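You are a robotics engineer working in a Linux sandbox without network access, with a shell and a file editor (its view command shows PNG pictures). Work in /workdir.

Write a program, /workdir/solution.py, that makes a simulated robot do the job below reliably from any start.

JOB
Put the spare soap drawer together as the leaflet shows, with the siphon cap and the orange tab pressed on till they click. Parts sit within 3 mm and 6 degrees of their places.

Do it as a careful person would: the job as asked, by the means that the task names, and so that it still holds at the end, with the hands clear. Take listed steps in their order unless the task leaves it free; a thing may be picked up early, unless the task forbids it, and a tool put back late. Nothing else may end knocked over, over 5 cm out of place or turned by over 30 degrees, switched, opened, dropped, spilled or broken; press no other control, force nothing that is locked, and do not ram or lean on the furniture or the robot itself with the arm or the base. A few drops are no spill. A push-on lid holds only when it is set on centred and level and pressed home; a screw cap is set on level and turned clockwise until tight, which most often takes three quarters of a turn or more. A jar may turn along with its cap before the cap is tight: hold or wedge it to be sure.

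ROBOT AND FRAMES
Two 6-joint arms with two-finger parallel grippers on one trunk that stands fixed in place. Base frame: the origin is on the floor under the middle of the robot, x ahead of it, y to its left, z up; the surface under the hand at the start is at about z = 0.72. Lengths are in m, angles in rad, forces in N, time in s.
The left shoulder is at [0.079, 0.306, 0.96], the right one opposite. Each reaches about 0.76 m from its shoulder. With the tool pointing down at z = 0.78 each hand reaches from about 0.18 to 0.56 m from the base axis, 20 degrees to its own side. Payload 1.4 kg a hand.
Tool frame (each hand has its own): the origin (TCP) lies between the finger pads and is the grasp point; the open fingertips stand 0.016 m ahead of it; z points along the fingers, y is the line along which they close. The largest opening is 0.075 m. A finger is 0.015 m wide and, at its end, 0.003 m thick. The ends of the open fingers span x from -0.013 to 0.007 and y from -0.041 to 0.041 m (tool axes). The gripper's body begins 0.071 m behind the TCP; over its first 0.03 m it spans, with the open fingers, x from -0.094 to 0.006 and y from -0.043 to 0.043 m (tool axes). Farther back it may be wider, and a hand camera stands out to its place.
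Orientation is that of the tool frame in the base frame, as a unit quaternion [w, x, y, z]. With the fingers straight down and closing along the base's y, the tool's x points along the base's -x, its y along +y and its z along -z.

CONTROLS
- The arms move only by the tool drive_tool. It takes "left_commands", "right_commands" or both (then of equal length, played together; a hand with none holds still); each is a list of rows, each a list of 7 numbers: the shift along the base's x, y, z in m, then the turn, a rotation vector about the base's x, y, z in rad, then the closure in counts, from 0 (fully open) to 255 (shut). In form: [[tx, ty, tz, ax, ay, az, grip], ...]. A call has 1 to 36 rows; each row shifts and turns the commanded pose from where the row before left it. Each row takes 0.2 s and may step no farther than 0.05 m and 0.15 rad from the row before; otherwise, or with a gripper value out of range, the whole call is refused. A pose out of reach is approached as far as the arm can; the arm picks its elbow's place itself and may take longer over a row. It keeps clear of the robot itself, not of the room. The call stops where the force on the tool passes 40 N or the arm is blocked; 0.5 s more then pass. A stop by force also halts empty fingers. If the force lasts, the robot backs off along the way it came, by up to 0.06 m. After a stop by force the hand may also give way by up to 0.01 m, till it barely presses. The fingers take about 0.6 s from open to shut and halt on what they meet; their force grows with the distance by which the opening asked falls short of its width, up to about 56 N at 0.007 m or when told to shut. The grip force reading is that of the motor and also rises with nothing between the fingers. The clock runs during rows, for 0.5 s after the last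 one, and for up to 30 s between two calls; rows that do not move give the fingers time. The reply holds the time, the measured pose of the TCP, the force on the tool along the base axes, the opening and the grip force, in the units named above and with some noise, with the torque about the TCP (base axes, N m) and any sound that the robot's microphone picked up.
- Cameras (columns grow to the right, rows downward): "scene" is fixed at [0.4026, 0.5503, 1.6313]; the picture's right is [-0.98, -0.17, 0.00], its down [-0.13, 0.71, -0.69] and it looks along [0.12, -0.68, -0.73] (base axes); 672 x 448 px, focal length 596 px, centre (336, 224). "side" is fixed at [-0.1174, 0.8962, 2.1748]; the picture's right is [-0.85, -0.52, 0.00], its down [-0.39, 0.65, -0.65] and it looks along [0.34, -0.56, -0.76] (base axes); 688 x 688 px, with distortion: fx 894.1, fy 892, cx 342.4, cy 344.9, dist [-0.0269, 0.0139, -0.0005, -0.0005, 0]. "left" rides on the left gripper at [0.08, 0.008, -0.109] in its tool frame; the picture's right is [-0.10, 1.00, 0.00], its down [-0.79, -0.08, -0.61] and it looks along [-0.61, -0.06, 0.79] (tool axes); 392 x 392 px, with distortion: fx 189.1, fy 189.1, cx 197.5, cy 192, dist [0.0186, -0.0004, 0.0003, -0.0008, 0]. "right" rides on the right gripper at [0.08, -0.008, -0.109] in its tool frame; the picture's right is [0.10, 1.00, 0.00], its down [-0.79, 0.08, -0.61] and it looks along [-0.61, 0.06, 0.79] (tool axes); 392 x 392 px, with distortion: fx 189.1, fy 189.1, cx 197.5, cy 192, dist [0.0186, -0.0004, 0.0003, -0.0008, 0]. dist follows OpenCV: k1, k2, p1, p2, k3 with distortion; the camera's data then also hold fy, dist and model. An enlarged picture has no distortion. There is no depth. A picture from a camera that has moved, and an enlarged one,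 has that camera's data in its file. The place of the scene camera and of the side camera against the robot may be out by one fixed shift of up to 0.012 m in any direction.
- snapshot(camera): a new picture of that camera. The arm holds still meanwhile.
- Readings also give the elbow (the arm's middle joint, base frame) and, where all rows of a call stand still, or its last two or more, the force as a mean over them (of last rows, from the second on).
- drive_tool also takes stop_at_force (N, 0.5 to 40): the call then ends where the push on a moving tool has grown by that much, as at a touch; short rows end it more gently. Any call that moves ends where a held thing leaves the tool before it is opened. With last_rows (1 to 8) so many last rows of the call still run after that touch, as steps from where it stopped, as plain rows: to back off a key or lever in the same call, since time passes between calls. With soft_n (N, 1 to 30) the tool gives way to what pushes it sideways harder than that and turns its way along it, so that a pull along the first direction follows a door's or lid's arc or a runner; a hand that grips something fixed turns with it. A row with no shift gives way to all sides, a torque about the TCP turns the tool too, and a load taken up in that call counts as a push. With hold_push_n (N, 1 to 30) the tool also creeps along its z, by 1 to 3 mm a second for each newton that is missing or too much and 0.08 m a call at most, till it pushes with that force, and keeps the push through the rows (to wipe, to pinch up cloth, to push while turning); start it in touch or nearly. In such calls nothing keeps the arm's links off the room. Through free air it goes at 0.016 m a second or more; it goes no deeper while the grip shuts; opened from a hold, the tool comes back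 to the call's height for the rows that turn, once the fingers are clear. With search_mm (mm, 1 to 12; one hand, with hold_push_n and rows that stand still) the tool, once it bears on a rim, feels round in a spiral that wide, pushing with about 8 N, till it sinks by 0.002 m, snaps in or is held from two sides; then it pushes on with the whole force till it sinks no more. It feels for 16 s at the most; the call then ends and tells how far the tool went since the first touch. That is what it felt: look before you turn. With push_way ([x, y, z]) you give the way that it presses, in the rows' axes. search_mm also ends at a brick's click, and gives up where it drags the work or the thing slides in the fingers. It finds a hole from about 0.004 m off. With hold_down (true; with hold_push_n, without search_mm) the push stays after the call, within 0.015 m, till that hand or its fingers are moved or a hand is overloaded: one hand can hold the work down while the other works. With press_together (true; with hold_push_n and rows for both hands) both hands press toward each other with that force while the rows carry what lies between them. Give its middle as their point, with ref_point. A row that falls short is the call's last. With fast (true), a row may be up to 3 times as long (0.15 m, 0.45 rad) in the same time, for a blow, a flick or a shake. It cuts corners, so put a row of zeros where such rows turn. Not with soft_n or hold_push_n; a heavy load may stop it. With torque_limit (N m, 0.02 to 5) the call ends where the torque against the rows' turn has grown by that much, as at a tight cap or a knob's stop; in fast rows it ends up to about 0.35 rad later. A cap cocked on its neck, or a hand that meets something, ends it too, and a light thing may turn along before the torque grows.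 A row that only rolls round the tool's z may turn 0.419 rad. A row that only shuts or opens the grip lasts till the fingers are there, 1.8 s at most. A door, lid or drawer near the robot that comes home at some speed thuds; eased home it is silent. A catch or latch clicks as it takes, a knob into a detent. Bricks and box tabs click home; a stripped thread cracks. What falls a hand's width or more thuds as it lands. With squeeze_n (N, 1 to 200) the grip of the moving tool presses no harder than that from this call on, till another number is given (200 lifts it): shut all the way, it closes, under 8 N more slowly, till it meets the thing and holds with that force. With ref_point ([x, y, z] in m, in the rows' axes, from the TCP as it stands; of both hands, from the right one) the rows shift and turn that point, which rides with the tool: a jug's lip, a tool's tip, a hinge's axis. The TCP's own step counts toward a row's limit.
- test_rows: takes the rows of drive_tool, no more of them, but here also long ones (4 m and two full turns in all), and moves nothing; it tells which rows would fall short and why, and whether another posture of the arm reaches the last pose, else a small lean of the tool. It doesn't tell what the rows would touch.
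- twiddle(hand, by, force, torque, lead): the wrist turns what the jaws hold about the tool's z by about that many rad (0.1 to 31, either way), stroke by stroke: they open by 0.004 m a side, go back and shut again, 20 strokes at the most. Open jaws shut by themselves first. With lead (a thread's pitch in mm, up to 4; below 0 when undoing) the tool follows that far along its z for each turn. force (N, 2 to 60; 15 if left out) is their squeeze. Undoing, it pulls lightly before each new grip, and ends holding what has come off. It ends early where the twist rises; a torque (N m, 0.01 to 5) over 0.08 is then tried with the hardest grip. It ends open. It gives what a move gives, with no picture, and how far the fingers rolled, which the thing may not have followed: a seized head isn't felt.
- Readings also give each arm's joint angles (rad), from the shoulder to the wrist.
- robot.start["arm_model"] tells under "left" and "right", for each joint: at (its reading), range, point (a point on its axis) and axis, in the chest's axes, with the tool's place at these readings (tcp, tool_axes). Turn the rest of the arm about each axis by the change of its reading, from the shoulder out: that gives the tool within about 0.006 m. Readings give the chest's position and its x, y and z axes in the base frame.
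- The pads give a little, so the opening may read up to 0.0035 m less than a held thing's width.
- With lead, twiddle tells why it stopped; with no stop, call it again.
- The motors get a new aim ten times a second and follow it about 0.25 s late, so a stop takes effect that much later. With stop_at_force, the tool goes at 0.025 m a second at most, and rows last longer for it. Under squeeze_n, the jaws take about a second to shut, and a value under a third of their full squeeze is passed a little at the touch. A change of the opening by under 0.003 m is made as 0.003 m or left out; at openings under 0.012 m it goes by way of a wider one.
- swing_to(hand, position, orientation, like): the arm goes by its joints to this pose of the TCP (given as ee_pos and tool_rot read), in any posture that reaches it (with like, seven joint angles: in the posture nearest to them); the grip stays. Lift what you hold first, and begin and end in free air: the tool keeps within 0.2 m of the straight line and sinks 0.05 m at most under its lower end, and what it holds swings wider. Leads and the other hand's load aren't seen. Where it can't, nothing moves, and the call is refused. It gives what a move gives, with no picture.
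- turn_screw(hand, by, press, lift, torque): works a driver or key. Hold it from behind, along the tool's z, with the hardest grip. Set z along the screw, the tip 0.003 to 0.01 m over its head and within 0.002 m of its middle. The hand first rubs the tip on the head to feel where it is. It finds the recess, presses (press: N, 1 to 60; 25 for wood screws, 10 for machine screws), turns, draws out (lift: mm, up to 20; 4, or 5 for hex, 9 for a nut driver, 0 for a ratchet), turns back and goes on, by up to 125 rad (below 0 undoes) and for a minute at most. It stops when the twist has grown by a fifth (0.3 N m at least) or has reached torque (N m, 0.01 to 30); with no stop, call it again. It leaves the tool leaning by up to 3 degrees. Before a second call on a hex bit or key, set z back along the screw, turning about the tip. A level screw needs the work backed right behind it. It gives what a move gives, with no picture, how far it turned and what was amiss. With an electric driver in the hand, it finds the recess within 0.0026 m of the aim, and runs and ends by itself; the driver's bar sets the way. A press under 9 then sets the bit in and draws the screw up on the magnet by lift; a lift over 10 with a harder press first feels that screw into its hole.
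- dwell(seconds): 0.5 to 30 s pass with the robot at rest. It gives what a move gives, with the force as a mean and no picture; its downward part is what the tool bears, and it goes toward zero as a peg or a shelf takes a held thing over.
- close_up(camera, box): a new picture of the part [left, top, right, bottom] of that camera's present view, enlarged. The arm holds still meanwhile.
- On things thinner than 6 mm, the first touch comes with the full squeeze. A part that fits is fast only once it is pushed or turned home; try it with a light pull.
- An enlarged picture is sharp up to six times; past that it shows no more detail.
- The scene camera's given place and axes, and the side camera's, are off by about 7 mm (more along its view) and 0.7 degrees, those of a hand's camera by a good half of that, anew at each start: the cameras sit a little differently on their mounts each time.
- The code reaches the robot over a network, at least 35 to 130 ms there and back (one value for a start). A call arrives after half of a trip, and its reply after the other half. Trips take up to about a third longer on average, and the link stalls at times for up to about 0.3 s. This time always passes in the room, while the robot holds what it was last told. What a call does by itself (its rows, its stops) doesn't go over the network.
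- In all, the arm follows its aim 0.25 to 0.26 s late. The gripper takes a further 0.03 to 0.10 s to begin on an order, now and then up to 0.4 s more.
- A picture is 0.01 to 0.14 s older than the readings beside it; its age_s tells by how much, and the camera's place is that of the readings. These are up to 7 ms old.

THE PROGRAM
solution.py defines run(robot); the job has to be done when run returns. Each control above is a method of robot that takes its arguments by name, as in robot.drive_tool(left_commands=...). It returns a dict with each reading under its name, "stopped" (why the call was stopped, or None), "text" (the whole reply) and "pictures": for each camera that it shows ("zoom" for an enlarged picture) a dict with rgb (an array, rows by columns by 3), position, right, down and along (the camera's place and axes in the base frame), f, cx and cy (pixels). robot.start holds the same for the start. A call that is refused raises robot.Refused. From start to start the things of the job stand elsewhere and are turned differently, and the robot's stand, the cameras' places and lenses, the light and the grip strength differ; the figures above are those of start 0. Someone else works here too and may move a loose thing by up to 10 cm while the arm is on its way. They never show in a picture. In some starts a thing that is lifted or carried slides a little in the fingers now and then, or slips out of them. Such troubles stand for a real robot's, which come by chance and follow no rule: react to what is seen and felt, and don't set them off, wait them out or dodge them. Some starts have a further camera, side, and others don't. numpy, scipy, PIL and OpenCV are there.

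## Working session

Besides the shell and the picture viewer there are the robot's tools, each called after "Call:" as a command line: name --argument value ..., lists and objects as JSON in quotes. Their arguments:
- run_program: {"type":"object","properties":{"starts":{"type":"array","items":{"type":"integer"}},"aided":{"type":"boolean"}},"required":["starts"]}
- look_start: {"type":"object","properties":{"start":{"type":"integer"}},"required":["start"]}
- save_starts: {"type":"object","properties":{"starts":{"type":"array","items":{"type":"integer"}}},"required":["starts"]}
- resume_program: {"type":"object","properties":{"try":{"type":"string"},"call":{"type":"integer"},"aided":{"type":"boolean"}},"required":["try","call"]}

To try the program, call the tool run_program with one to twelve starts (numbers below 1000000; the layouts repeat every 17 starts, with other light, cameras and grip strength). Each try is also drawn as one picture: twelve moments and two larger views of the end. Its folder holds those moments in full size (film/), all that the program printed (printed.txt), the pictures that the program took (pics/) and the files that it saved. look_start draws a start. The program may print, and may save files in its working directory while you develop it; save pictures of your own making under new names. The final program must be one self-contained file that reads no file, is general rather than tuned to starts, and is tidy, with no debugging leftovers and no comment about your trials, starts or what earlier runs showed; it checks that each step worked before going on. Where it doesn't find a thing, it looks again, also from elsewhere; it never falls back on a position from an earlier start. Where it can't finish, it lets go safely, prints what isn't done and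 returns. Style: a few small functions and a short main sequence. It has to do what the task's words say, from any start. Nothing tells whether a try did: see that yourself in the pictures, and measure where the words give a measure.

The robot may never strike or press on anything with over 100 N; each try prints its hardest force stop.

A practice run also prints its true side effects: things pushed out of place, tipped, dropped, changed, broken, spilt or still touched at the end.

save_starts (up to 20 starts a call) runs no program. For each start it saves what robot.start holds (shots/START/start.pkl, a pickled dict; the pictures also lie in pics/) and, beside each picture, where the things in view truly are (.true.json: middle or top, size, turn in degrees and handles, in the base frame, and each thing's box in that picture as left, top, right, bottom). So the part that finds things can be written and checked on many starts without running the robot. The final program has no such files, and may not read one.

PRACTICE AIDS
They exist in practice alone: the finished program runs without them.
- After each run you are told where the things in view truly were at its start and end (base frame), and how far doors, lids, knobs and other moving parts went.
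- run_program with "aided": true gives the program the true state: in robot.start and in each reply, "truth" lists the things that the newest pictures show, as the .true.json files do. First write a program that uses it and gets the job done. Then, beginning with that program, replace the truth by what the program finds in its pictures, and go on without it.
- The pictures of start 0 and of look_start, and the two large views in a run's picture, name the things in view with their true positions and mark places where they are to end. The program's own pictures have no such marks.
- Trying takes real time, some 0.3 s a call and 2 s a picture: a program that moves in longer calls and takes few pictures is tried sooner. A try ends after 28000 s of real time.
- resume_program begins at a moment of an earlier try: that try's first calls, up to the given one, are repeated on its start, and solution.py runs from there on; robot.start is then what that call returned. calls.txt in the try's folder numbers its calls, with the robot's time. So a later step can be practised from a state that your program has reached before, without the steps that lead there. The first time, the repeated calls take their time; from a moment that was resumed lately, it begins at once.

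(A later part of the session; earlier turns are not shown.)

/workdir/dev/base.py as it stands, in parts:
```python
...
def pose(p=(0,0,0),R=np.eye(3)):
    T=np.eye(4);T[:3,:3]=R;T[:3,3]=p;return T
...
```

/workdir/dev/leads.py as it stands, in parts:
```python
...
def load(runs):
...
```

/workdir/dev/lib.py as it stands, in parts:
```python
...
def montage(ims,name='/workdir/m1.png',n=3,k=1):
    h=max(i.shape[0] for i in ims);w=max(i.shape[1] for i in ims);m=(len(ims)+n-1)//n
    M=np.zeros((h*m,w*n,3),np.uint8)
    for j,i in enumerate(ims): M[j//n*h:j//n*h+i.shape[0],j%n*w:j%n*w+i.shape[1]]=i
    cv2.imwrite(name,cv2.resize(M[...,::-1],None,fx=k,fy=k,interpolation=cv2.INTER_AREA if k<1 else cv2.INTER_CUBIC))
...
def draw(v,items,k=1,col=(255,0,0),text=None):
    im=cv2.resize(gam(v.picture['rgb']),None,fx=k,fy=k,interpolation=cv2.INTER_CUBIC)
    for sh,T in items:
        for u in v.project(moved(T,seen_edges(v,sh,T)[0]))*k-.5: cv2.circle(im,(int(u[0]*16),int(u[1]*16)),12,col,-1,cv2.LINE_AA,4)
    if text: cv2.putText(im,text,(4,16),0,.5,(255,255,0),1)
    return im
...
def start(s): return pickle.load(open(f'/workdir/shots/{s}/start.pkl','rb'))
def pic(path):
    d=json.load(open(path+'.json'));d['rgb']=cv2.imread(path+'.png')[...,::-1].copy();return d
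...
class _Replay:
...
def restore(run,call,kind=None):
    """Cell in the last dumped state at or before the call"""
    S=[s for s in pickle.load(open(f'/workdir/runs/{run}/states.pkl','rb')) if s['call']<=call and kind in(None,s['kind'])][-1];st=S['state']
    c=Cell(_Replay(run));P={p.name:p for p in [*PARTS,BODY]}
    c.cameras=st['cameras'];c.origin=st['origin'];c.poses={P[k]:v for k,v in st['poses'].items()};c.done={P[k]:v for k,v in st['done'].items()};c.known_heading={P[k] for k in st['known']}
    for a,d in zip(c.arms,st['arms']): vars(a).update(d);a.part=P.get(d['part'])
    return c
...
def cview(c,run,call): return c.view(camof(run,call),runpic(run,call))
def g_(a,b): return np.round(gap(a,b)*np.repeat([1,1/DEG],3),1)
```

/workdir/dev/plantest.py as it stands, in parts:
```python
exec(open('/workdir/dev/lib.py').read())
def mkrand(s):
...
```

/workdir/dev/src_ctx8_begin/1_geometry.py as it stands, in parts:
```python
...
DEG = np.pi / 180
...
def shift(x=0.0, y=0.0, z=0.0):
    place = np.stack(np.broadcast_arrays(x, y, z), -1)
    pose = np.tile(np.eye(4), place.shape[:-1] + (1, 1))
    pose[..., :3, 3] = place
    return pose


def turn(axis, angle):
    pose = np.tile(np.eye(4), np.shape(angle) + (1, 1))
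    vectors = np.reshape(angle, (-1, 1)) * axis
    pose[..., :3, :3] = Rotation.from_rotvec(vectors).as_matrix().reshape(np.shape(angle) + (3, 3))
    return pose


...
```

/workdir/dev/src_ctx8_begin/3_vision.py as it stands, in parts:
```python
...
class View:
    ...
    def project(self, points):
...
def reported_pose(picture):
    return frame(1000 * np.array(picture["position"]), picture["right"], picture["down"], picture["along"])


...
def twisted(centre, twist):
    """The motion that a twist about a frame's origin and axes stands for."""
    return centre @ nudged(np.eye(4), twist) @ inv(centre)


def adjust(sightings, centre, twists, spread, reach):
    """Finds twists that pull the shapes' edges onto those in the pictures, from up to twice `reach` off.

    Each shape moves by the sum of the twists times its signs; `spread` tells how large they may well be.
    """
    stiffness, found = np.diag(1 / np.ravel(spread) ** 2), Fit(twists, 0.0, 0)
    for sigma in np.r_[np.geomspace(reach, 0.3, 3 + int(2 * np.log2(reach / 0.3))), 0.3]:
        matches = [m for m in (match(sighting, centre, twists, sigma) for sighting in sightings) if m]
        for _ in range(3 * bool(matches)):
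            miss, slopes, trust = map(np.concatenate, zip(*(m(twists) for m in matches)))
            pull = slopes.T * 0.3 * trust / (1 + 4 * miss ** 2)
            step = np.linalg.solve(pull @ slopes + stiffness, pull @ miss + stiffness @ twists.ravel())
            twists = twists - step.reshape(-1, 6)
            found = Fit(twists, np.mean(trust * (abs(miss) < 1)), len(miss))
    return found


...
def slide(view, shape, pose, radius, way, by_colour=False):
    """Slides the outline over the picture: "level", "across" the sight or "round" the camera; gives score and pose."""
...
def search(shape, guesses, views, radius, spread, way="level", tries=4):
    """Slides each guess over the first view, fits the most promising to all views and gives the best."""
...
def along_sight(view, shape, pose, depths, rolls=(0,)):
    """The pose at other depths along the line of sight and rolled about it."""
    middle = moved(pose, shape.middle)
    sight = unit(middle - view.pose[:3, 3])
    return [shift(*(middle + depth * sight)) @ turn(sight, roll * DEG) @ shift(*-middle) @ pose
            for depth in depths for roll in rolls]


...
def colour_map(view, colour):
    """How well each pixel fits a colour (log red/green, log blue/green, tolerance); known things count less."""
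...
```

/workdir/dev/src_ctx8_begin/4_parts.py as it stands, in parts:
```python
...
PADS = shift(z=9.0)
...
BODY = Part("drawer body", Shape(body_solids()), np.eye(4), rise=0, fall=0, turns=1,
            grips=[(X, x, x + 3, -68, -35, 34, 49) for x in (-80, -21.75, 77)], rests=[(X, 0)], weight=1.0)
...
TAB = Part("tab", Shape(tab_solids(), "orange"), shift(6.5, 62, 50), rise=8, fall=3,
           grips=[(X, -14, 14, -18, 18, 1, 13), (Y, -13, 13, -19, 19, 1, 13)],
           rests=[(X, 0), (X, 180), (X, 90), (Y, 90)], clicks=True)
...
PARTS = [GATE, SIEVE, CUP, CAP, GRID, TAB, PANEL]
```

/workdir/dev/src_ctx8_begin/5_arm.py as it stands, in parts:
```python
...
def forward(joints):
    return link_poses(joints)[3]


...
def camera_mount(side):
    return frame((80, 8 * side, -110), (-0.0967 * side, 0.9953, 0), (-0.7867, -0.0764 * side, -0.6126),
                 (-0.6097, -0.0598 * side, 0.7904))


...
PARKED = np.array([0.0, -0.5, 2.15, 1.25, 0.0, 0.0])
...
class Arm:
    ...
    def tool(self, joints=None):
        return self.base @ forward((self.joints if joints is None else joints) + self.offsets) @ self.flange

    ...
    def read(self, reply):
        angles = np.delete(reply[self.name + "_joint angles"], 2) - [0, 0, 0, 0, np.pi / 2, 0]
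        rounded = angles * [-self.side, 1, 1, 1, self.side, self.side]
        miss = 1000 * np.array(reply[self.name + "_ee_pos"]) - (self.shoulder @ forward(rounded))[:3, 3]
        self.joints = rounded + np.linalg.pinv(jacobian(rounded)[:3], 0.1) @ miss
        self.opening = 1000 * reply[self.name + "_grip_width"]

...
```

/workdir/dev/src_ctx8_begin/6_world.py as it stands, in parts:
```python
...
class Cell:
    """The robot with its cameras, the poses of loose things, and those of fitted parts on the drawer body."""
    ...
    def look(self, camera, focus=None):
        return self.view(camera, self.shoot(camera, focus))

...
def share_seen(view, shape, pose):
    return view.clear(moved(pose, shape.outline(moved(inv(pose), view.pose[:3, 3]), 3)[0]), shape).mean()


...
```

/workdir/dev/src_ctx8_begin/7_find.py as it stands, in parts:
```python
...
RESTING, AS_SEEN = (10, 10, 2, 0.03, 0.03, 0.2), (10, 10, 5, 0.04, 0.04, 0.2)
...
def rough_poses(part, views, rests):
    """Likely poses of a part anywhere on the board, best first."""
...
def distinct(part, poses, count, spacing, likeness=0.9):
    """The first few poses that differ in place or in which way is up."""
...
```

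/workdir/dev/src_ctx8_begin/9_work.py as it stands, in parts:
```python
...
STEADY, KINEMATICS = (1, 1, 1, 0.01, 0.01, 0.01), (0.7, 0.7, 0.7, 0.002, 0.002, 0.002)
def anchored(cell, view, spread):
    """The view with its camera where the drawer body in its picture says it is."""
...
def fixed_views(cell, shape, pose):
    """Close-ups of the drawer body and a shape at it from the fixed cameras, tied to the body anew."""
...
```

```bash
cd /workdir && cat dev/lib.py; ls runs/032_start51/pics | awk -F_ '$1>=468 && $1<=480' | grep png | tr '\n' ' '; sed -n 470,478p runs/032_start51/calls.txt | cut -c1-150; grep -n "find tab" runs/032_start51/log.txt | head -2
```

```text
import glob,pickle,json,time,sys,os
for _f in sorted(glob.glob('/workdir/src/*.py')): exec(compile(open(_f).read(),_f,'exec'))
np.set_printoptions(precision=2,suppress=True,linewidth=190)
def montage(ims,name='/workdir/m1.png',n=3,k=1):
    h=max(i.shape[0] for i in ims);w=max(i.shape[1] for i in ims);m=(len(ims)+n-1)//n
    M=np.zeros((h*m,w*n,3),np.uint8)
    for j,i in enumerate(ims): M[j//n*h:j//n*h+i.shape[0],j%n*w:j%n*w+i.shape[1]]=i
    cv2.imwrite(name,cv2.resize(M[...,::-1],None,fx=k,fy=k,interpolation=cv2.INTER_AREA if k<1 else cv2.INTER_CUBIC))
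def gam(i,g=.7): return (255*(i/255.)**g).astype(np.uint8)
def draw(v,items,k=1,col=(255,0,0),text=None):
    im=cv2.resize(gam(v.picture['rgb']),None,fx=k,fy=k,interpolation=cv2.INTER_CUBIC)
    for sh,T in items:
        for u in v.project(moved(T,seen_edges(v,sh,T)[0]))*k-.5: cv2.circle(im,(int(u[0]*16),int(u[1]*16)),12,col,-1,cv2.LINE_AA,4)
    if text: cv2.putText(im,text,(4,16),0,.5,(255,255,0),1)
    return im
def truth(s):
    d={}
    for f in glob.glob(f'/workdir/shots/{s}/pics/*.true.json'):
        for t in json.load(open(f))['things']: d[t['name'].split()[-1]]=t
    g=d['gate'];B=shift(*g['centre'][:2]*np.array([1e3,1e3]),729)@turn(Z,g['yaw']*DEG)@shift(170,-220.5)@turn(Z,-90*DEG)
    if 'body' in d: B[:2,3]=np.array(d['body']['centre'][:2])*1e3
    out={}
    for k,t in d.items():
        if k in('gate','sieve','cup','cap','grid','tab','panel'):
            T=shift(t['centre'][0]*1e3,t['centre'][1]*1e3,729)@turn(Z,t['yaw']*DEG)
            if k=='panel': T=T@shift(0,-3)
            if k=='cap': T=T@shift(0,0,t['centre'][2]*1e3-729)@turn(Y,90*DEG)@shift(0,0,-20.5)
            out[k]=inv(B)@T
    return B,out,d
def start(s): return pickle.load(open(f'/workdir/shots/{s}/start.pkl','rb'))
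def pic(path):
    d=json.load(open(path+'.json'));d['rgb']=cv2.imread(path+'.png')[...,::-1].copy();return d
def runpic(run,call):
    cs=[int(l.split()[0]) for l in open(f'/workdir/runs/{run}/calls.txt') if l.split()[-1] in('snapshot','close_up')]
    fs=sorted([f[:-4] for f in glob.glob(f'/workdir/runs/{run}/pics/*.png') if '/000_' not in f],key=lambda f:int(f.split('/')[-1].split('_')[0]))
    return pic(fs[cs.index(call)])
def runview(run,call):
    p=runpic(run,call);B=truth(int(run.split('start')[1])%17)[0];return View(p,inv(B)@reported_pose(p))
def bodyview(run,call):
    v=runview(run,call);s=search(BODY.shape,along_sight(v,BODY.shape,np.eye(4),range(-30,31,10),range(-6,7,2)),[v],50,FREE,level=False,tries=5)
    return View(v.picture,inv(s.pose)@v.pose,[(BODY.shape,np.eye(4))])
def fitdims(make,p,groups,n=3):
    """groups: list of [views, pose]; Gauss-Newton on the score of dims by coordinate search"""
    def cost(p):
        sh=Shape(make(*p));c=[]
        for g in groups:
            T=fit(sh,g[1],g[0],.6,FREE).pose
            for v in g[0]:
                m=match(Sighting(v,sh,T,[1]),T,np.zeros((1,6)),.5)
                if m: r,_,t=m(np.zeros((1,6)));c.append(t/(1+6*r*r))
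        return -np.concatenate(c).mean()
    p=np.array(p,float);c=cost(p)
    for st in (1,.5,.25)[:n]:
        for i in range(len(p)):
            for d in (st,-st):
                for _ in range(6):
                    q=p.copy();q[i]+=d;k=cost(q)
                    if k<c-1e-4: p,c=q,k
                    else: break
        print(st,p,round(c,3))
    return p
class _Replay:
    def __init__(s,run):
        s.start=dict(start(int(run.split('start')[1])%17));s.start['pictures']={f.split('_')[-1][:-4]:pic(f[:-4]) for f in glob.glob(f'/workdir/runs/{run}/pics/000_*.png')}
def restore(run,call,kind=None):
    """Cell in the last dumped state at or before the call"""
    S=[s for s in pickle.load(open(f'/workdir/runs/{run}/states.pkl','rb')) if s['call']<=call and kind in(None,s['kind'])][-1];st=S['state']
    c=Cell(_Replay(run));P={p.name:p for p in [*PARTS,BODY]}
    c.cameras=st['cameras'];c.origin=st['origin'];c.poses={P[k]:v for k,v in st['poses'].items()};c.done={P[k]:v for k,v in st['done'].items()};c.known_heading={P[k] for k in st['known']}
    for a,d in zip(c.arms,st['arms']): vars(a).update(d);a.part=P.get(d['part'])
    return c
def camof(run,call):
    p=runpic(run,call);R=_Replay(run).start['pictures']
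    for k in('scene','side'):
        if k in R and np.allclose(R[k]['position'],p['position'],atol=1e-3): return k
def cview(c,run,call): return c.view(camof(run,call),runpic(run,call))
def g_(a,b): return np.round(gap(a,b)*np.repeat([1,1/DEG],3),1)
470_zoom.png 473_zoom.png 474_right.png 475_zoom.png 476_zoom.png 470 889.6 s snapshot
471 889.7 s snapshot
472 895.9 s drive_tool
473 895.9 s snapshot
474 896.0 s snapshot
475 896.4 s close_up
476 896.5 s close_up
477 897.5 s close_up
478 897.6 s close_up
43:[53] >> find tab
110:[77] << find tab [135.45 -81.53  10.4 ] err [-6.   -2.32  3.4 ] 180.0
```

```bash
cd /workdir && cat > /tmp/t51.py <<'P'
exec(open('/workdir/dev/lib.py').read())
R='032_start51';c=restore(R,469,'adv')
for a in c.arms: a.joints=PARKED
c.poses.pop(TAB,None)
vs=[cview(c,R,k) for k in (473,474)]
true=shift(140.3,-78.5)@turn(Z,62*DEG)
print([share_seen(v,TAB.shape,true) for v in vs])
ps=rough_poses(TAB,vs,TAB.rests[:1])
for p in distinct(TAB,ps,8,15): print(p[:3,3],np.arctan2(p[1,0],p[0,0])/DEG)
for v in vs:
    print([(round(s,3),p[:2,3].round()) for s,p in [slide(v,TAB.shape,true,r,'level',True) for r in (0,70)]])
ims=[]
for v in vs:
    u=v.project(true[:3,3])[0].astype(int);cm=colour_map(v,'orange')
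    im=draw(v,[(TAB.shape,ps[0])],1)
    sl=np.s_[max(0,u[1]-60):u[1]+60,u[0]-60:u[0]+60]
    ims+=[im[sl],np.repeat((255*cm[sl]).astype(np.uint8)[...,None],3,2)]
montage(ims,n=4,k=3)
P
python3 /tmp/t51.py
```

```text
[np.float64(0.6052631578947368), np.float64(0.3157894736842105)]
[147.8  -87.84   0.  ] 111.71913326139938
[137.43 -99.4    0.  ] 13.964891657674922
[184.54 -88.08   0.  ] 83.78934994604954
[176.65 -71.81   0.  ] 13.964891657674922
[(np.float32(0.218), array([141., -80.])), (np.float32(0.218), array([141., -80.]))]
[(np.float32(0.046), array([145., -79.])), (np.float32(0.062), array([183., -96.]))]
```

View /workdir/m1.png

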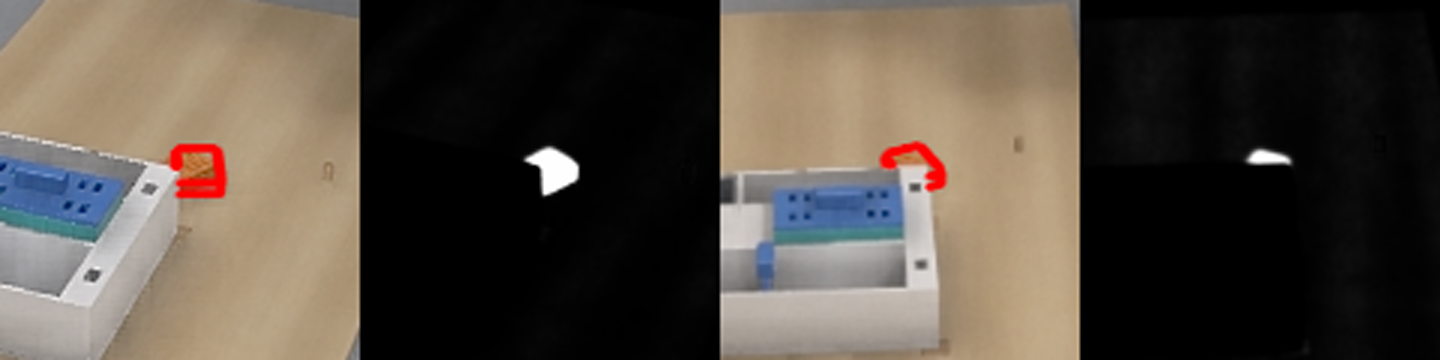

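```bash
cd /workdir && cat dev/lg.sh; dev/lg.sh 032_start52 2 488 545 | cut -c1-170 | head -70
```

```text
#!/bin/bash
# usage: lg.sh run [level] ; level 0 = outline, 1 = + LOAD/line_up, 2 = everything but fits
f=/workdir/runs/$1/log.txt
case ${2:-0} in
0) grep -v -E "#[0-9]+ |learn|^\[[0-9]+\]   |LOAD|HELD|LOC|>> (find|plan_step|check_seat|let_go)" $f;;
1) grep -v -E "#[0-9]+ |learn|  glide|  grip|  sink_to|>> (find|plan_step|check_seat)" $f;;
2) grep -v -E "#[0-9]+ |learn" $f;;
3) cat $f;;
esac | awk -v a=${3:-0} -v b=${4:-99999} '{if(match($0,/^\[[0-9]+\]/)) n=substr($0,2,RLENGTH-2)+0; if(n>=a&&n<=b) print}' | sed -e 's/  */ /g' | cut -c1-190
[488] << check_seat grid MISFIT [ 0.5 -0.5 0.5 -0.1 -0. 0.1]
[488] ADV tab t=1889
[490] >> plan_step tab
[490] << plan_step right tilt 54 w 28.0 cost 6.4 None q [ 0.35 0.73 2.06 -0.18 -0.88 -0.92]
[490] >> take
[494] grip calls 1 44.0 ->44.0
[496] glide calls 1 by [ 2.8 -3.8 -50.4] miss [-1. 1.4 1. -0.1 0. 0.1]
[498] glide calls 1 by [ 0.7 -1.7 -24.4] miss [-0.1 0.1 0.1 -0.2 -0. -0.1]
[499] glide calls 1 by [ 0.1 -0.1 -7.1] miss [-0.4 -1.4 -1.6 -0.5 -0.1 -0.1]
[501] sink_to calls 2 by 1.6 short -1.0
[503] grip calls 1 0 ->27.2
[504] glide calls 1 by [ 0. 0. 25.] miss [ 0.3 -1.2 -1.2 -0.6 -0.2 0.1]
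[505] HELD f424 0.93 0.93 [-0.4 -0. 0.4 -0. -0. -0. ] open 27.2
[505] >> seat right
[507] HELD f425 0.93 0.93 [ 0. -0. -0.3 0. 0.2 -0. ] open 27.2
[510] LOC f431 0.74/0.74/0.78 0.78 [ 1. -1.1 -0.5 -0. 0. 0. 0.8 -0.4 -1.5 0.3 0.1 0.1]
[510] LOAD tab vs entry [-0.3 -0.6 32. 0.3 0.2 -0.2]
[511] glide calls 1 by [ 0.3 0.8 -19.8] miss [ 0.1 0.5 1.3 0.4 -0.1 0.1]
[513] sink_to calls 1 by 18.1 short 4.3
[515] line_up calls 4 miss 0.67 h 7.0 q [ 0.58 1.28 0.69 0.21 -0.39 -0.23]
[516] HELD f432 0.75/0.49/0.52 0.64 [ -3.9 0. -3.9 0.2 -20.2 0. ] open 27.2
[519] LOC f438 0.63/0.62/0.62 0.63 [ 0.1 0.5 -0.1 -0. -0. 0.1 -0.3 0. 0.3 0.1 -0.1 0.1]
[519] LOAD tab vs entry [-0.5 4.1 19.9 20.8 0.9 -1.1]
Trying again: the tab has swung in the fingers.
[519] ADV tab t=1981
[519] >> set_down right
[520] glide calls 1 by [ 0. 0. 20.] miss [ 0. -0.8 -2.2 -0.3 -0.2 0. ]
[524] HELD f441 0.44/0.48/0.47 0.48 [-1.3 0. -1.4 0.1 -7.1 -0. ] open 27.2
[525] glide calls 1 by [ 1.6 -0.5 -11.2] miss [ 1.9 1.5 11.5 0.5 -1.3 -0.1]
[526] glide calls 1 by [ -1.9 -1.5 -21.5] miss [-2.4 -2.1 8.5 -0.7 0.1 0.3]
[529] sink_to calls 3 by -12.5 short 9.4
[529] >> let_go right
[530] grip calls 1 46 ->46.2
[531] glide calls 1 by [ 0. -0. 35.] miss [-1.5 -1.3 -2. -0.2 0.4 0.1]
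[534] >> plan_step tab
[534] << plan_step right tilt 54 w 28.0 cost 6.7 None q [ 0.28 0.72 2.1 -0.29 -0.83 -0.79]
[534] >> take
[535] glide calls 1 by [ 0. 0. 50.] miss [-0.3 -0.3 -1.3 0. 0.1 0. ]
[539] grip calls 1 44.0 ->43.3
[541] glide calls 1 by [ 1.1 0.1 -46.7] miss [-1.3 -0.5 -1.3 -0.3 0.2 0.1]
[543] glide calls 1 by [ 1.2 0. -22.3] miss [ 0.7 -1.3 -1.1 -0.1 0.1 -0.4]
[544] glide calls 1 by [-0.7 1.3 -5.9] miss [-0.5 -0.8 -0.3 -0.1 0. -0.2]
[544] sink_to calls 0 by 0.3 short -0.3
```

```bash
cd /workdir && dev/lg.sh 032_start56 1 520 580 | cut -c1-170 | head -40; echo; dev/lg.sh 032_start65 1 484 530 | cut -c1-170 | head -30; echo;  dev/lg.sh 032_start65 2 188 212 | cut -c1-250 | head -40
```

```text
[521] ADV tab t=2012
[523] << plan_step right tilt 45 w 28.0 cost 2.7 None q [-0.18 1.12 1.16 0.18 0.53 0.55]
[523] >> take
[541] HELD f410 0.74/0.54/0.74 0.75 [ 0.5 0. -0.9 0. -0.1 -0.3] open 27.2
[541] >> seat right
[543] HELD f411 0.64/0.39/0.37 0.66 [ 1. -0. 0.4 -0.1 -2.6 0. ] open 27.2
[545] LOC f417 0.74/0.74/0.74 0.74 [ 1.2 1.5 -0.4 -0. 0.1 0.1 -0. -0. -0. -0. -0.1 0.1]
[545] LOAD tab vs entry [-2.2 -1.5 19.4 2.7 0.2 0.2]
[548] line_up calls 2 miss 0.65 h 8.3 q [ 0.43 1.23 0.67 0.46 -0.11 -0.21]
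[549] HELD f418 0.72/0.54/0.75 0.75 [-0.7 -0.1 -0. 0.2 -2.4 0.2] open 27.2
[551] LOC f424 0.60/0.59/0.49 0.60 [ 1.4 1.1 0.6 -0. 0.1 0. -0.2 0. 0.3 -0.1 0. -0. ]
[551] LOAD tab vs entry [-1.9 3.6 7.2 3.1 0.5 -0.2]
Trying again: the tab has swung in the fingers.
[551] ADV tab t=2091
[551] >> set_down right
[556] HELD f427 0.51/0.64/0.63 0.64 [-6.1 0.1 -4.6 0.3 8.5 -0.1] open 27.2
[561] >> let_go right
[566] << plan_step right tilt 45 w 28.0 cost 2.7 None q [-0.02 0.91 1.64 -0.25 0.11 0.04]
[566] >> take
[580] HELD f438 0.81 0.81 [ 0.3 0. -0.7 -0.2 0.3 0.2] open 27.2
[580] >> seat right

[484] << check_seat grid MISFIT [-0.2 0.2 0.5 -0.1 0.1 -0.2]
[484] ADV tab t=2090
[486] << plan_step right tilt 57 w 28.0 cost 7.0 None q [-0.05 0.73 2.85 -1.46 -0.38 -0.38]
[486] >> take
[505] HELD f571 0.78/0.59/0.61 0.78 [ 0.6 -0.2 -0.9 -0. 0.5 -0.5] open 27.6
[505] >> seat right
[508] HELD f572 0.75/0.66/0.66 0.75 [-0. 0.1 0.1 -0. -0. -0. ] open 27.3
[511] LOC f579 0.31/0.36/0.35 0.36 [ 4.2 4.1 0.8 -0.1 0.1 0.1 0.8 0.2 -1. -0.2 0.1 -0.2]
Trying again: the right hand is not to be made out over the drawer body.
[511] ADV tab t=2168
[511] >> set_down right
[515] HELD f582 0.79/0.67/0.66 0.79 [ 0.2 0. -0.5 -0.1 -0.3 -0.1] open 27.3
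[520] >> let_go right
[525] << plan_step right tilt 48 w 28.0 cost 2.7 None q [ 0.01 0.94 1.5 0.47 -0.88 -1.28]
[525] >> take

[188] << check_seat sieve MISFIT [ 0.5 -0.5 0.2 -0.1 0. 0.1]
[188] ADV cup t=1011
[190] >> check_heading cup
[192] >> plan_step cup
[192] << plan_step right tilt 30 w 48.8 cost 2.2 None q [-0.27 0.84 1.45 0.28 0.02 0.19]
[192] >> take
[197] grip calls 1 64.8 ->65.1
[199] glide calls 1 by [ -3.8 -1.3 -12.6] miss [ 0.9 3.2 4.2 0.6 -0.2 -0.2]
[201] glide calls 1 by [ 0.5 -3.7 -27.3] miss [-0.6 2.2 3.2 0.6 -0.2 -0.2]
[202] glide calls 1 by [ 0.6 -2.2 -10.2] miss [ 0.2 0.4 0.8 0.4 -0.2 -0.1]
[202] sink_to calls 0 by -0.8 short 0.8
[204] grip calls 1 0 ->48.6
[205] glide calls 1 by [ 0. 0. 25.] miss [-0.7 -3.5 -5. -0.7 0.1 0. ]
[206] HELD f348 0.80 0.80 [-0.1 0.1 0. 0.1 0. 0.1] open 48.3
[206] >> seat right
[207] TEXT ['stopped in row 6 (right hand): the held thing left the tool; the commanded pose is now the measured one']
Trying again: the right arm met something.
[207] ADV cup t=1062
[207] >> set_down right
[208] SLIP cup [338.11 5.5 18.46]
Trying again: the part slipped out of the fingers.
[208] ADV cup t=1067
[210] >> find cup
[211] glide calls 1 by [ 0. 0. 20.] miss [ 1.5 2.5 6.2 0.9 -0.2 -0.1]
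```

```bash
cd /workdir && cat > dev/show2.py <<'P'
import sys,cv2,numpy as np,glob
k=1;W=1600;ims=[];d=None
for a in sys.argv[1:]:
    if a.startswith('k='): k=float(a[2:])
    elif '_start' in a: d='/workdir/runs/'+a
    else: ims.append(cv2.imread('%s/f%03d.jpg'%(d,int(a))) if a.isdigit() else cv2.imread(glob.glob(d+'/'+a)[0]))
ims=[cv2.resize(i,None,fx=k,fy=k,interpolation=cv2.INTER_AREA if k<1 else cv2.INTER_CUBIC) for i in ims]
W=max(W,max(i.shape[1] for i in ims));rows=[[]]
for i in ims:
    if sum(j.shape[1] for j in rows[-1])+i.shape[1]>W: rows.append([])
    rows[-1].append(i)
R=[np.hstack([np.pad(i,((0,max(j.shape[0] for j in r)-i.shape[0]),(0,0),(0,0))) for i in r]) for r in rows];W=max(r.shape[1] for r in R)
cv2.imwrite('/workdir/m1.png',np.vstack([np.pad(r,((0,0),(0,W-r.shape[1]),(0,0))) for r in R]))
P
python3 dev/show2.py 032_start52 425 432 441 438 032_start56 410 418 427 424 032_start65 579 k=0.75
```

```text
(no output)
```

View /workdir/m1.png

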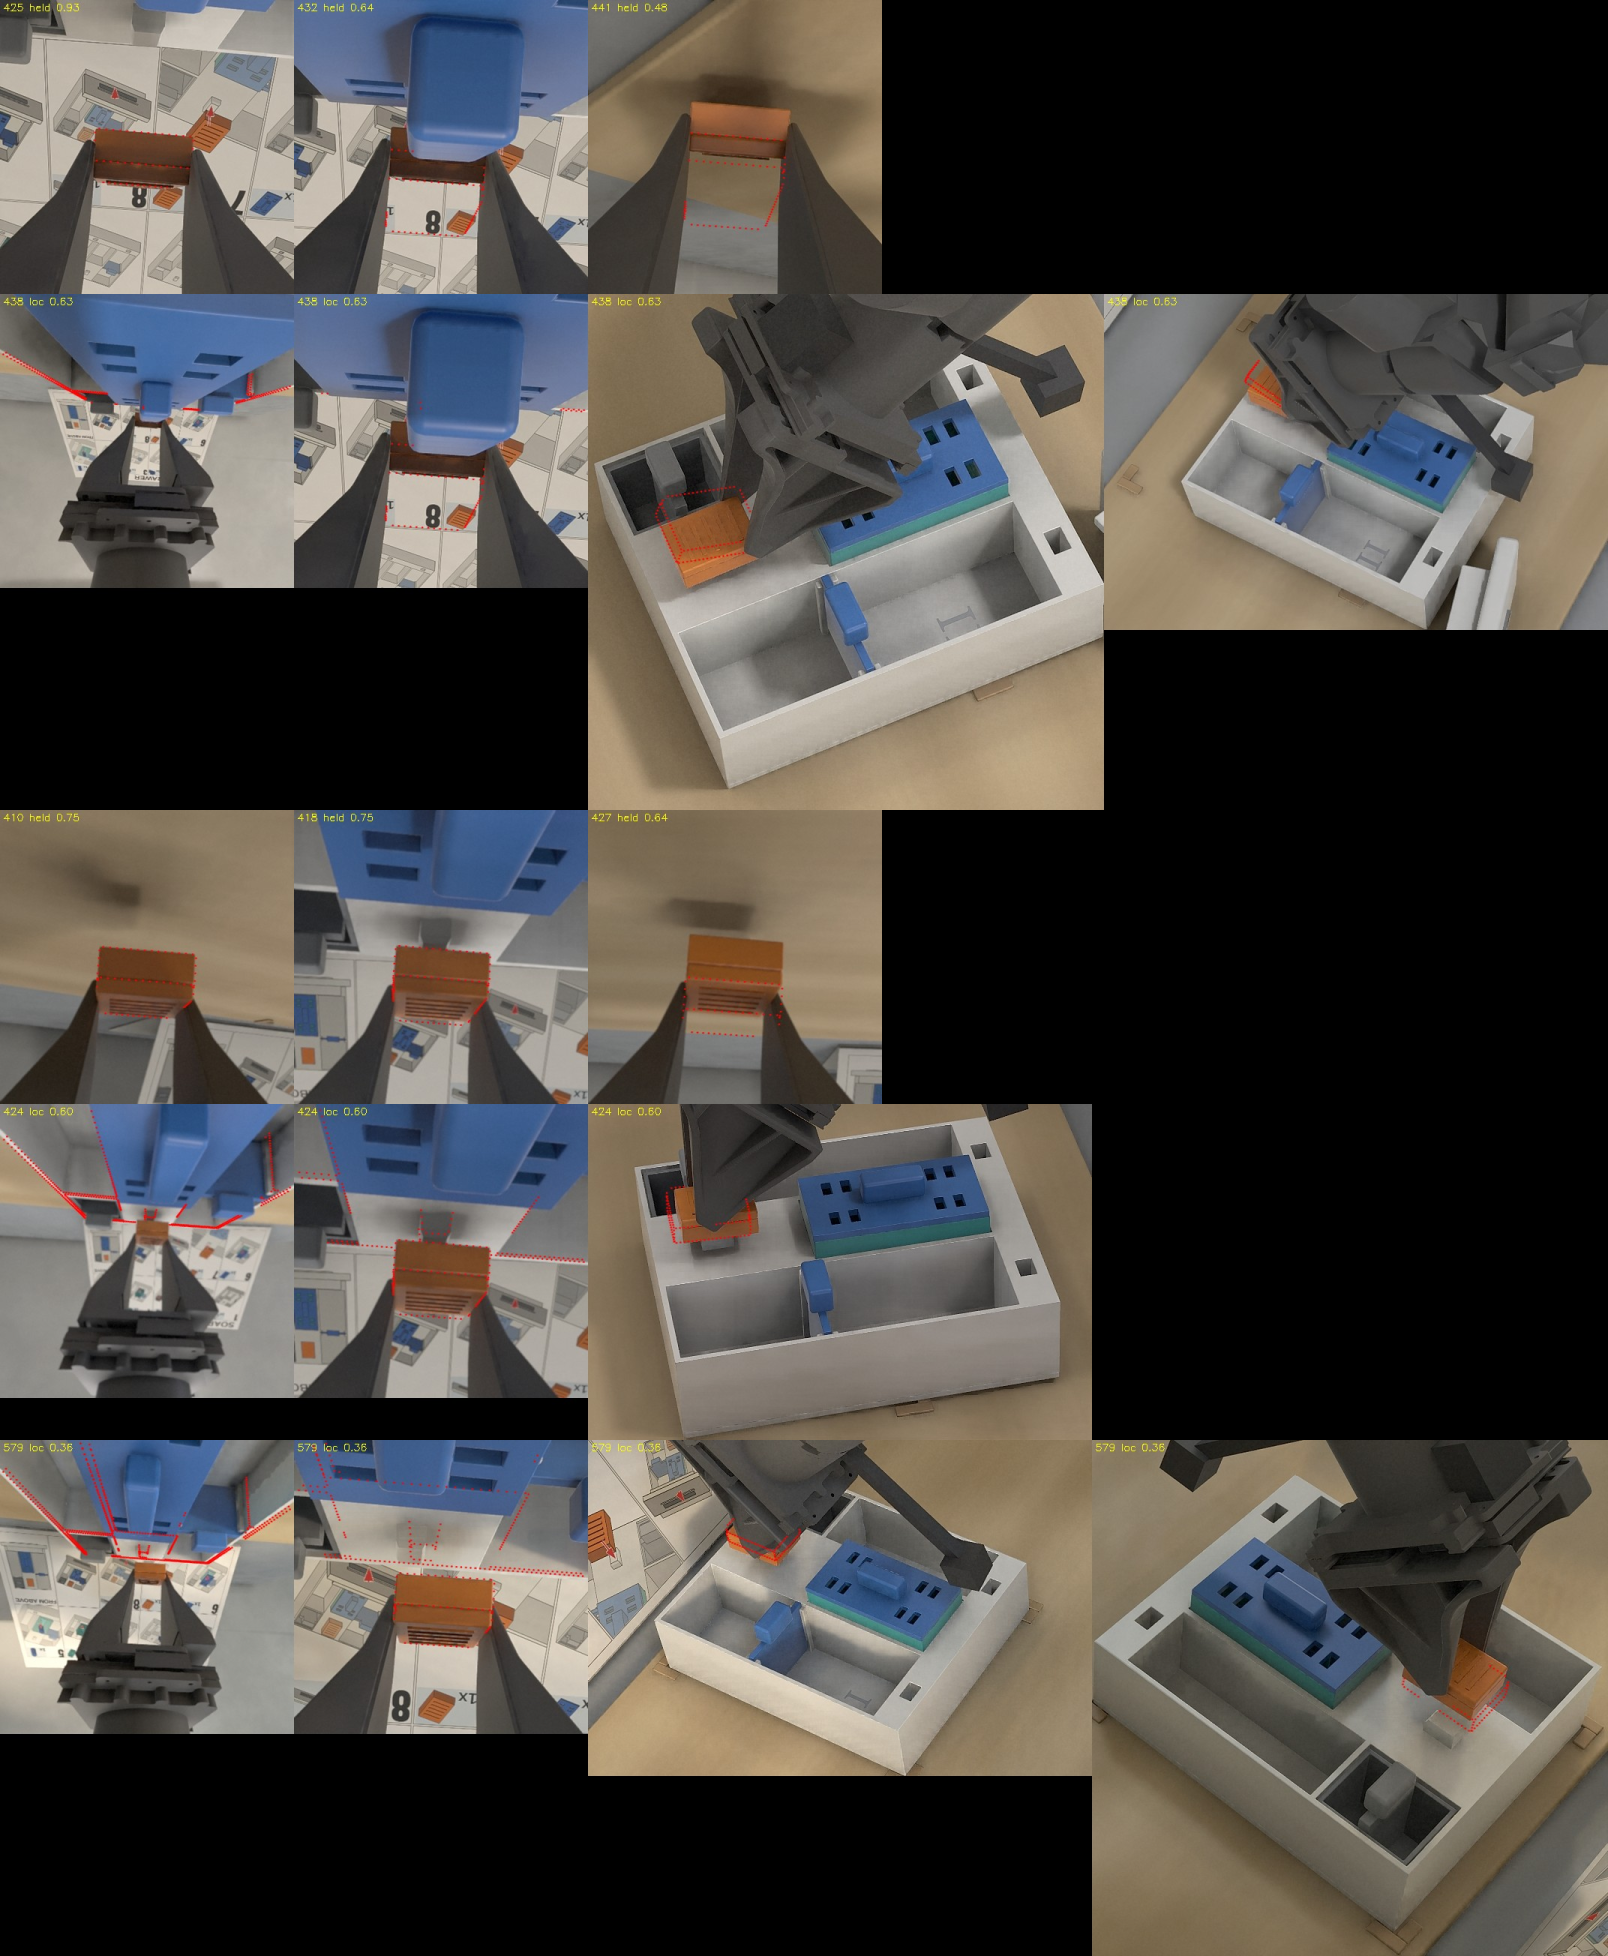

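```bash
cd /workdir && ls dev; ls -d runs/*_start* | sed 's/_start.*//' | uniq -c | tail -12; du -sh runs; cat > dev/locbench.py <<'P'
exec(open('/workdir/dev/lib.py').read())
import re,copy
def cases(run):
    S=[s for s in pickle.load(open(f'/workdir/runs/{run}/states.pkl','rb')) if s['kind']=='loc']
    log=open(f'/workdir/runs/{run}/log.txt').read().split('\n')
    cs=[int(l.split()[0]) for l in open(f'/workdir/runs/{run}/calls.txt') if l.split()[-1] in('snapshot','close_up')]
    fs=sorted([f[:-4] for f in glob.glob(f'/workdir/runs/{run}/pics/*.png') if '/000_' not in f],key=lambda f:int(f.split('/')[-1].split('_')[0]))
    R=_Replay(run)
    for s in S:
        n=s['call'];L=[l for l in log if ' LOC f' in l and int(l[1:l.index(']')])>n]
        if not L: continue
        end=int(L[0][1:L[0].index(']')]);H=[l for l in log if l.startswith('[%d] HELD f'%n)]
        tw=np.array(H[0].split('[')[2].split(']')[0].split(),float)*np.repeat([1,DEG],3) if H else np.zeros(6)
        yield dict(run=run,call=n,s=s,R=R,files=[fs[cs.index(k)] for k in range(n,end+1) if k in cs],tw=tw,line=L[0],hline=H and H[0])
def setup(case,prior=True):
    st=case['s']['state'];R=case['R'];c=Cell(R);P={p.name:p for p in [*PARTS,BODY]}
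    c.cameras=dict(st['cameras']);c.origin=st['origin'];c.poses={P[k]:v for k,v in st['poses'].items()};c.done={P[k]:v for k,v in st['done'].items()}
    for a,d in zip(c.arms,st['arms']): vars(a).update(d);a.part=P.get(d['part']);a.sightings=list(d['sightings'])
    arm=c.arms[case['s']['arm']=='right'];pics=[pic(f) for f in case['files']];got={(arm.name,True):pics[0],(arm.name,False):pics[1]}
    for p in pics[2:]:
        for k in c.cameras:
            if np.allclose(R.start['pictures'][k]['position'],p['position'],atol=1e-3): got[k,True]=p
    c.cameras={k:v for k,v in c.cameras.items() if (k,True) in got}
    c.shoot=lambda cam,focus=None:got[cam,focus is not None]
    if arm.part and prior: arm.held=inv(twisted(PADS,case['tw']))@arm.held
    def learn(tool): arm.flange=arm.flange@inv(arm.tool())@tool
    arm.learn=learn
    return c,arm,got
def one(run,call): return next(c for c in cases(run) if c['call']==call)
P
cat > /tmp/t65.py <<'P'
exec(open('/workdir/dev/locbench.py').read())
c,arm,got=setup(one('032_start65',508),False)
shape=TAB.shape;pose=arm.tool()@arm.held
fixed=fixed_views(c,shape,pose);whole=c.look(arm.name)
print(g_(np.eye(4),c.poses[BODY]),[share_seen(v,shape,pose) for v in fixed])
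for vs in (fixed,fixed[::-1],fixed[:1],fixed[1:]):
    s=search(shape,[pose],vs,10,STEADY,'across');print(s.score,s.count,g_(pose,s.pose))
print(g_(pose,anchored(c,whole,AS_SEEN).pose@inv(whole.pose)@pose))
P
python3 /tmp/t65.py; dev/lg.sh 032_start65 3 509 511
```

```text
arm1.py
arm2.py
arm3.pkl
arm3.py
arm4.py
arm5.py
arm9.pkl
base.py
cad.py
calib0.py
debug.py
ed.py
exp1.py
exp10.py
exp11.py
exp2.py
exp3.py
exp4.py
exp5.py
exp6.py
exp7.py
exp8.py
exp9.py
exp_bear.py
exp_self.py
fit_body.py
fit_finger.py
fit_parts.py
kin.py
leads.py
lg.sh
lib.py
mon.sh
noside.py
only.py
pa.sh
planall.py
plantest.py
quiet.py
roughall.py
selfdata.py
shapes0.py
show.py
show2.py
src_018
src_ctx4_begin
src_ctx5_begin
src_ctx6_begin
src_ctx7_begin
src_ctx8_begin
sum.sh
t1.py
ut.py
zl.py
      2 runs/019
      3 runs/020
      8 runs/021
      6 runs/022
      1 runs/023
      6 runs/024
      8 runs/025
      3 runs/026
      2 runs/027
     10 runs/030
      2 runs/031
     10 runs/032
6.0G	runs
[-0.2 -0.7 -0.   0.   0.  -0. ] [np.float64(0.41025641025641024), np.float64(0.6486486486486487)]
0.4895049 150 [-6.5 -5.8 -5.5 -0.1  0.1  0.4]
0.5667279 100 [-2.5 -5.1  5.9  0.2  0.   0.5]
0.6001812 86 [-6.3 -5.1 -6.1 -0.1 -0.   0.3]
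0.765234 54 [-2.6 -5.2  5.6  0.1  0.1  0.4]
[-8.  -6.3 -3.3 -0.3  0.4  0.8]
[511] #573 track_body fit body 0.88 1927 [ 0. -0. -0. 0. 0. -0.]
[511] #574 anchored fit body 0.86 987 [-0.1 -0. 0.1 0. 0. 0. ]
[511] #575 anchored fit body 0.89 942 [ 0. -0. -0. -0. -0. 0.]
[511] #576 anchored fit body 0.27 412 [ 0. 1.2 -0.7 0.1 -0.1 -0.5]
[511] #577 anchored search body 0.61 461 [ 6.4 10.5 -1.5 0.1 1. -2.3]
[511] #578 locate search tab 0.49 150 [-6.5 -5.8 -5.5 -0.1 0.1 0.4]
[511] LOC f579 0.31/0.36/0.35 0.36 [ 4.2 4.1 0.8 -0.1 0.1 0.1 0.8 0.2 -1. -0.2 0.1 -0.2]
Trying again: the right hand is not to be made out over the drawer body.
[511] ADV tab t=2168
[511] >> set_down right
```

```bash
cd /workdir && grep -h "learn" runs/032_start65/log.txt | sed 's/  */ /g' | awk '{printf "%s  ", $0; if(NR%3==0) print ""}'; echo; grep -h " LOC f" runs/03[02]*/log.txt | awk '{print int($5*20)/20}' | sort | uniq -c | tr '\n' ' '; echo; grep -h " HELD f" runs/03[02]*/log.txt | awk '{print int($5*20)/20}' | sort | uniq -c | tr '\n' ' '
```

```text
[9] learn left [ 11.2 -13.1 10.6 3.6 -0.6 0.5]  [12] learn left [-3.2 -4.8 0.5 0.8 -0.6 0. ]  [14] learn left [-1. -1.6 2.6 0. -0.2 0. ]  
[16] learn left [ 0.8 -0.4 -1. 0.1 0.1 0. ]  [19] learn left [-0. -0.5 1. 0.2 0.2 0.1]  [23] learn right [ 13.1 -6. -10.3 -3.3 1.7 -3. ]  
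[26] learn right [-1.2 6.2 2.9 -0.9 0.9 0.4]  [29] learn right [-0.3 1.8 -1. 0.1 0.1 0.1]  [32] learn right [ 0.1 -1.2 0.7 -0. 0.3 0.1]  
[35] learn right [ 0. -1. -0.2 0. -0.2 -0.2]  [113] learn right [-0. -0.3 -2. -0.1 -0.1 0.2]  [122] learn right [ 1.1 0.3 0.1 -0.1 -0. 0.1]  
[129] learn right [-0.9 -0.1 0. -0. 0. 0.1]  [135] learn right [ 0.8 0.3 -0.1 0. 0. 0. ]  [163] learn right [-0.2 -0.9 -0. -0. 0.1 -0. ]  
[175] learn right [-0. 0.2 0.2 0. 0.1 -0. ]  [181] learn right [-1.8 -0.1 -0. 0. 0. -0. ]  [238] learn right [ 0. -0.4 0.2 0.2 -0. 0.1]  
[248] learn right [ 1.2 0.8 0.4 -0. -0. -0. ]  [259] learn right [ 0.5 0. -0.6 -0. -0. -0. ]  [264] learn right [ 0.9 0.6 0.4 -0. -0. -0.1]  
[322] learn right [-0.9 -1.1 0.1 -0.1 -0.2 -0. ]  [350] learn right [ 0.8 0.9 -0.3 0. 0.1 -0. ]  [362] learn right [-0.1 -0.3 -0.1 -0. 0.1 0. ]  
[376] learn right [ 0.5 0. 0.5 -0.1 -0.1 0. ]  [382] learn right [-0.1 0. 0.2 0. -0. 0. ]  [398] learn right [-0.1 -0.9 -1.5 -0. -0. 0.1]  
[436] learn right [-1.3 -0.2 0.2 0. 0.1 0.1]  [449] learn right [ 1.2 0.4 0.1 -0. -0. -0.1]  [461] learn right [ 0.1 1. 1.1 0.1 0. -0.1]  
[471] learn right [-0.7 0.2 -0.4 -0.1 -0. -0. ]  [478] learn right [ 0.5 -1. 0. 0.1 0. 0.1]  [544] learn right [-0.6 -1. -0.5 -0. -0. -0. ]  
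[550] learn right [-0.5 0.2 0.1 0. 0.1 -0. ]  [557] learn right [ 0.9 -0.1 0.7 -0. -0. 0. ]  [572] learn right [ 0.2 -2.1 -3.4 -0. -0. -0.1]  
[654] learn right [-2. 3. 1.7 0.2 -0.1 0.1]  [689] learn right [ 1.1 1. -0.3 0.1 -0.1 -0.1]  [707] learn right [ 0.9 -0.3 0.2 0. 0. -0.1]  
[714] learn right [ 0.3 0.1 0.1 -0. -0. 0. ]  
      1 0.35       1 0.5       2 0.55       4 0.6      19 0.65      62 0.7     136 0.75     207 0.8      66 0.85       1 0.9 
      2 0.4       1 0.45       7 0.55      11 0.6      34 0.65      48 0.7      78 0.75     128 0.8     126 0.85     171 0.9      20 0.95 
```

```bash
cd /workdir && cat >> /tmp/t65.py <<'P'
print(arm.joints, arm.offsets/DEG, g_(np.eye(4),arm.flange))
for p in (got[arm.name,True],got[arm.name,False]): print(g_(arm.shoulder@forward(arm.joints)@camera_mount(arm.side),reported_pose(p)))
s=search(shape,along_sight(fixed[0],shape,pose,(-8,-4,0,4,8)),fixed,12,(3,3,3,.02,.02,.02),'across',5);print(s.score,s.count,g_(pose,s.pose))
body=c.poses[BODY]
s2=search(BODY.shape,along_sight(whole,BODY.shape,body,range(-15,16,3),(-3,0,3)),[whole],20,AS_SEEN,'round',8);print(s2.score,s2.count,g_(pose,body@inv(s2.pose)@pose))
montage([draw(v,[(shape,s.pose)]) for v in fixed]+[draw(whole,[(BODY.shape,s2.pose)],1.7)],n=3,k=.75)
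P
python3 /tmp/t65.py | tail -5; sed -n 505,512p runs/032_start65/calls.txt
```

```text
[ 0.27  1.28  0.55  0.55 -0.26 -0.2 ] [-0.5   0.53  0.13  2.6   2.78 -3.12] [-0.   0.3 -0.4 -0.1  0.2  0. ]
[-0.5  0.4  0.7 -0.  -0.1  0. ]
[-0.5  0.4  0.7 -0.  -0.1  0. ]
0.7195822 141 [-8.5 -7.6 -2.5  0.2 -0.   1.4]
0.60818326 461 [-8.  -6.3 -3.3 -0.3  0.4  0.8]
505 1129.8 s close_up
506 1138.0 s drive_tool
507 1140.8 s drive_tool
508 1141.0 s close_up
509 1141.3 s snapshot
510 1141.5 s close_up
511 1141.7 s close_up
512 1151.4 s drive_tool
```

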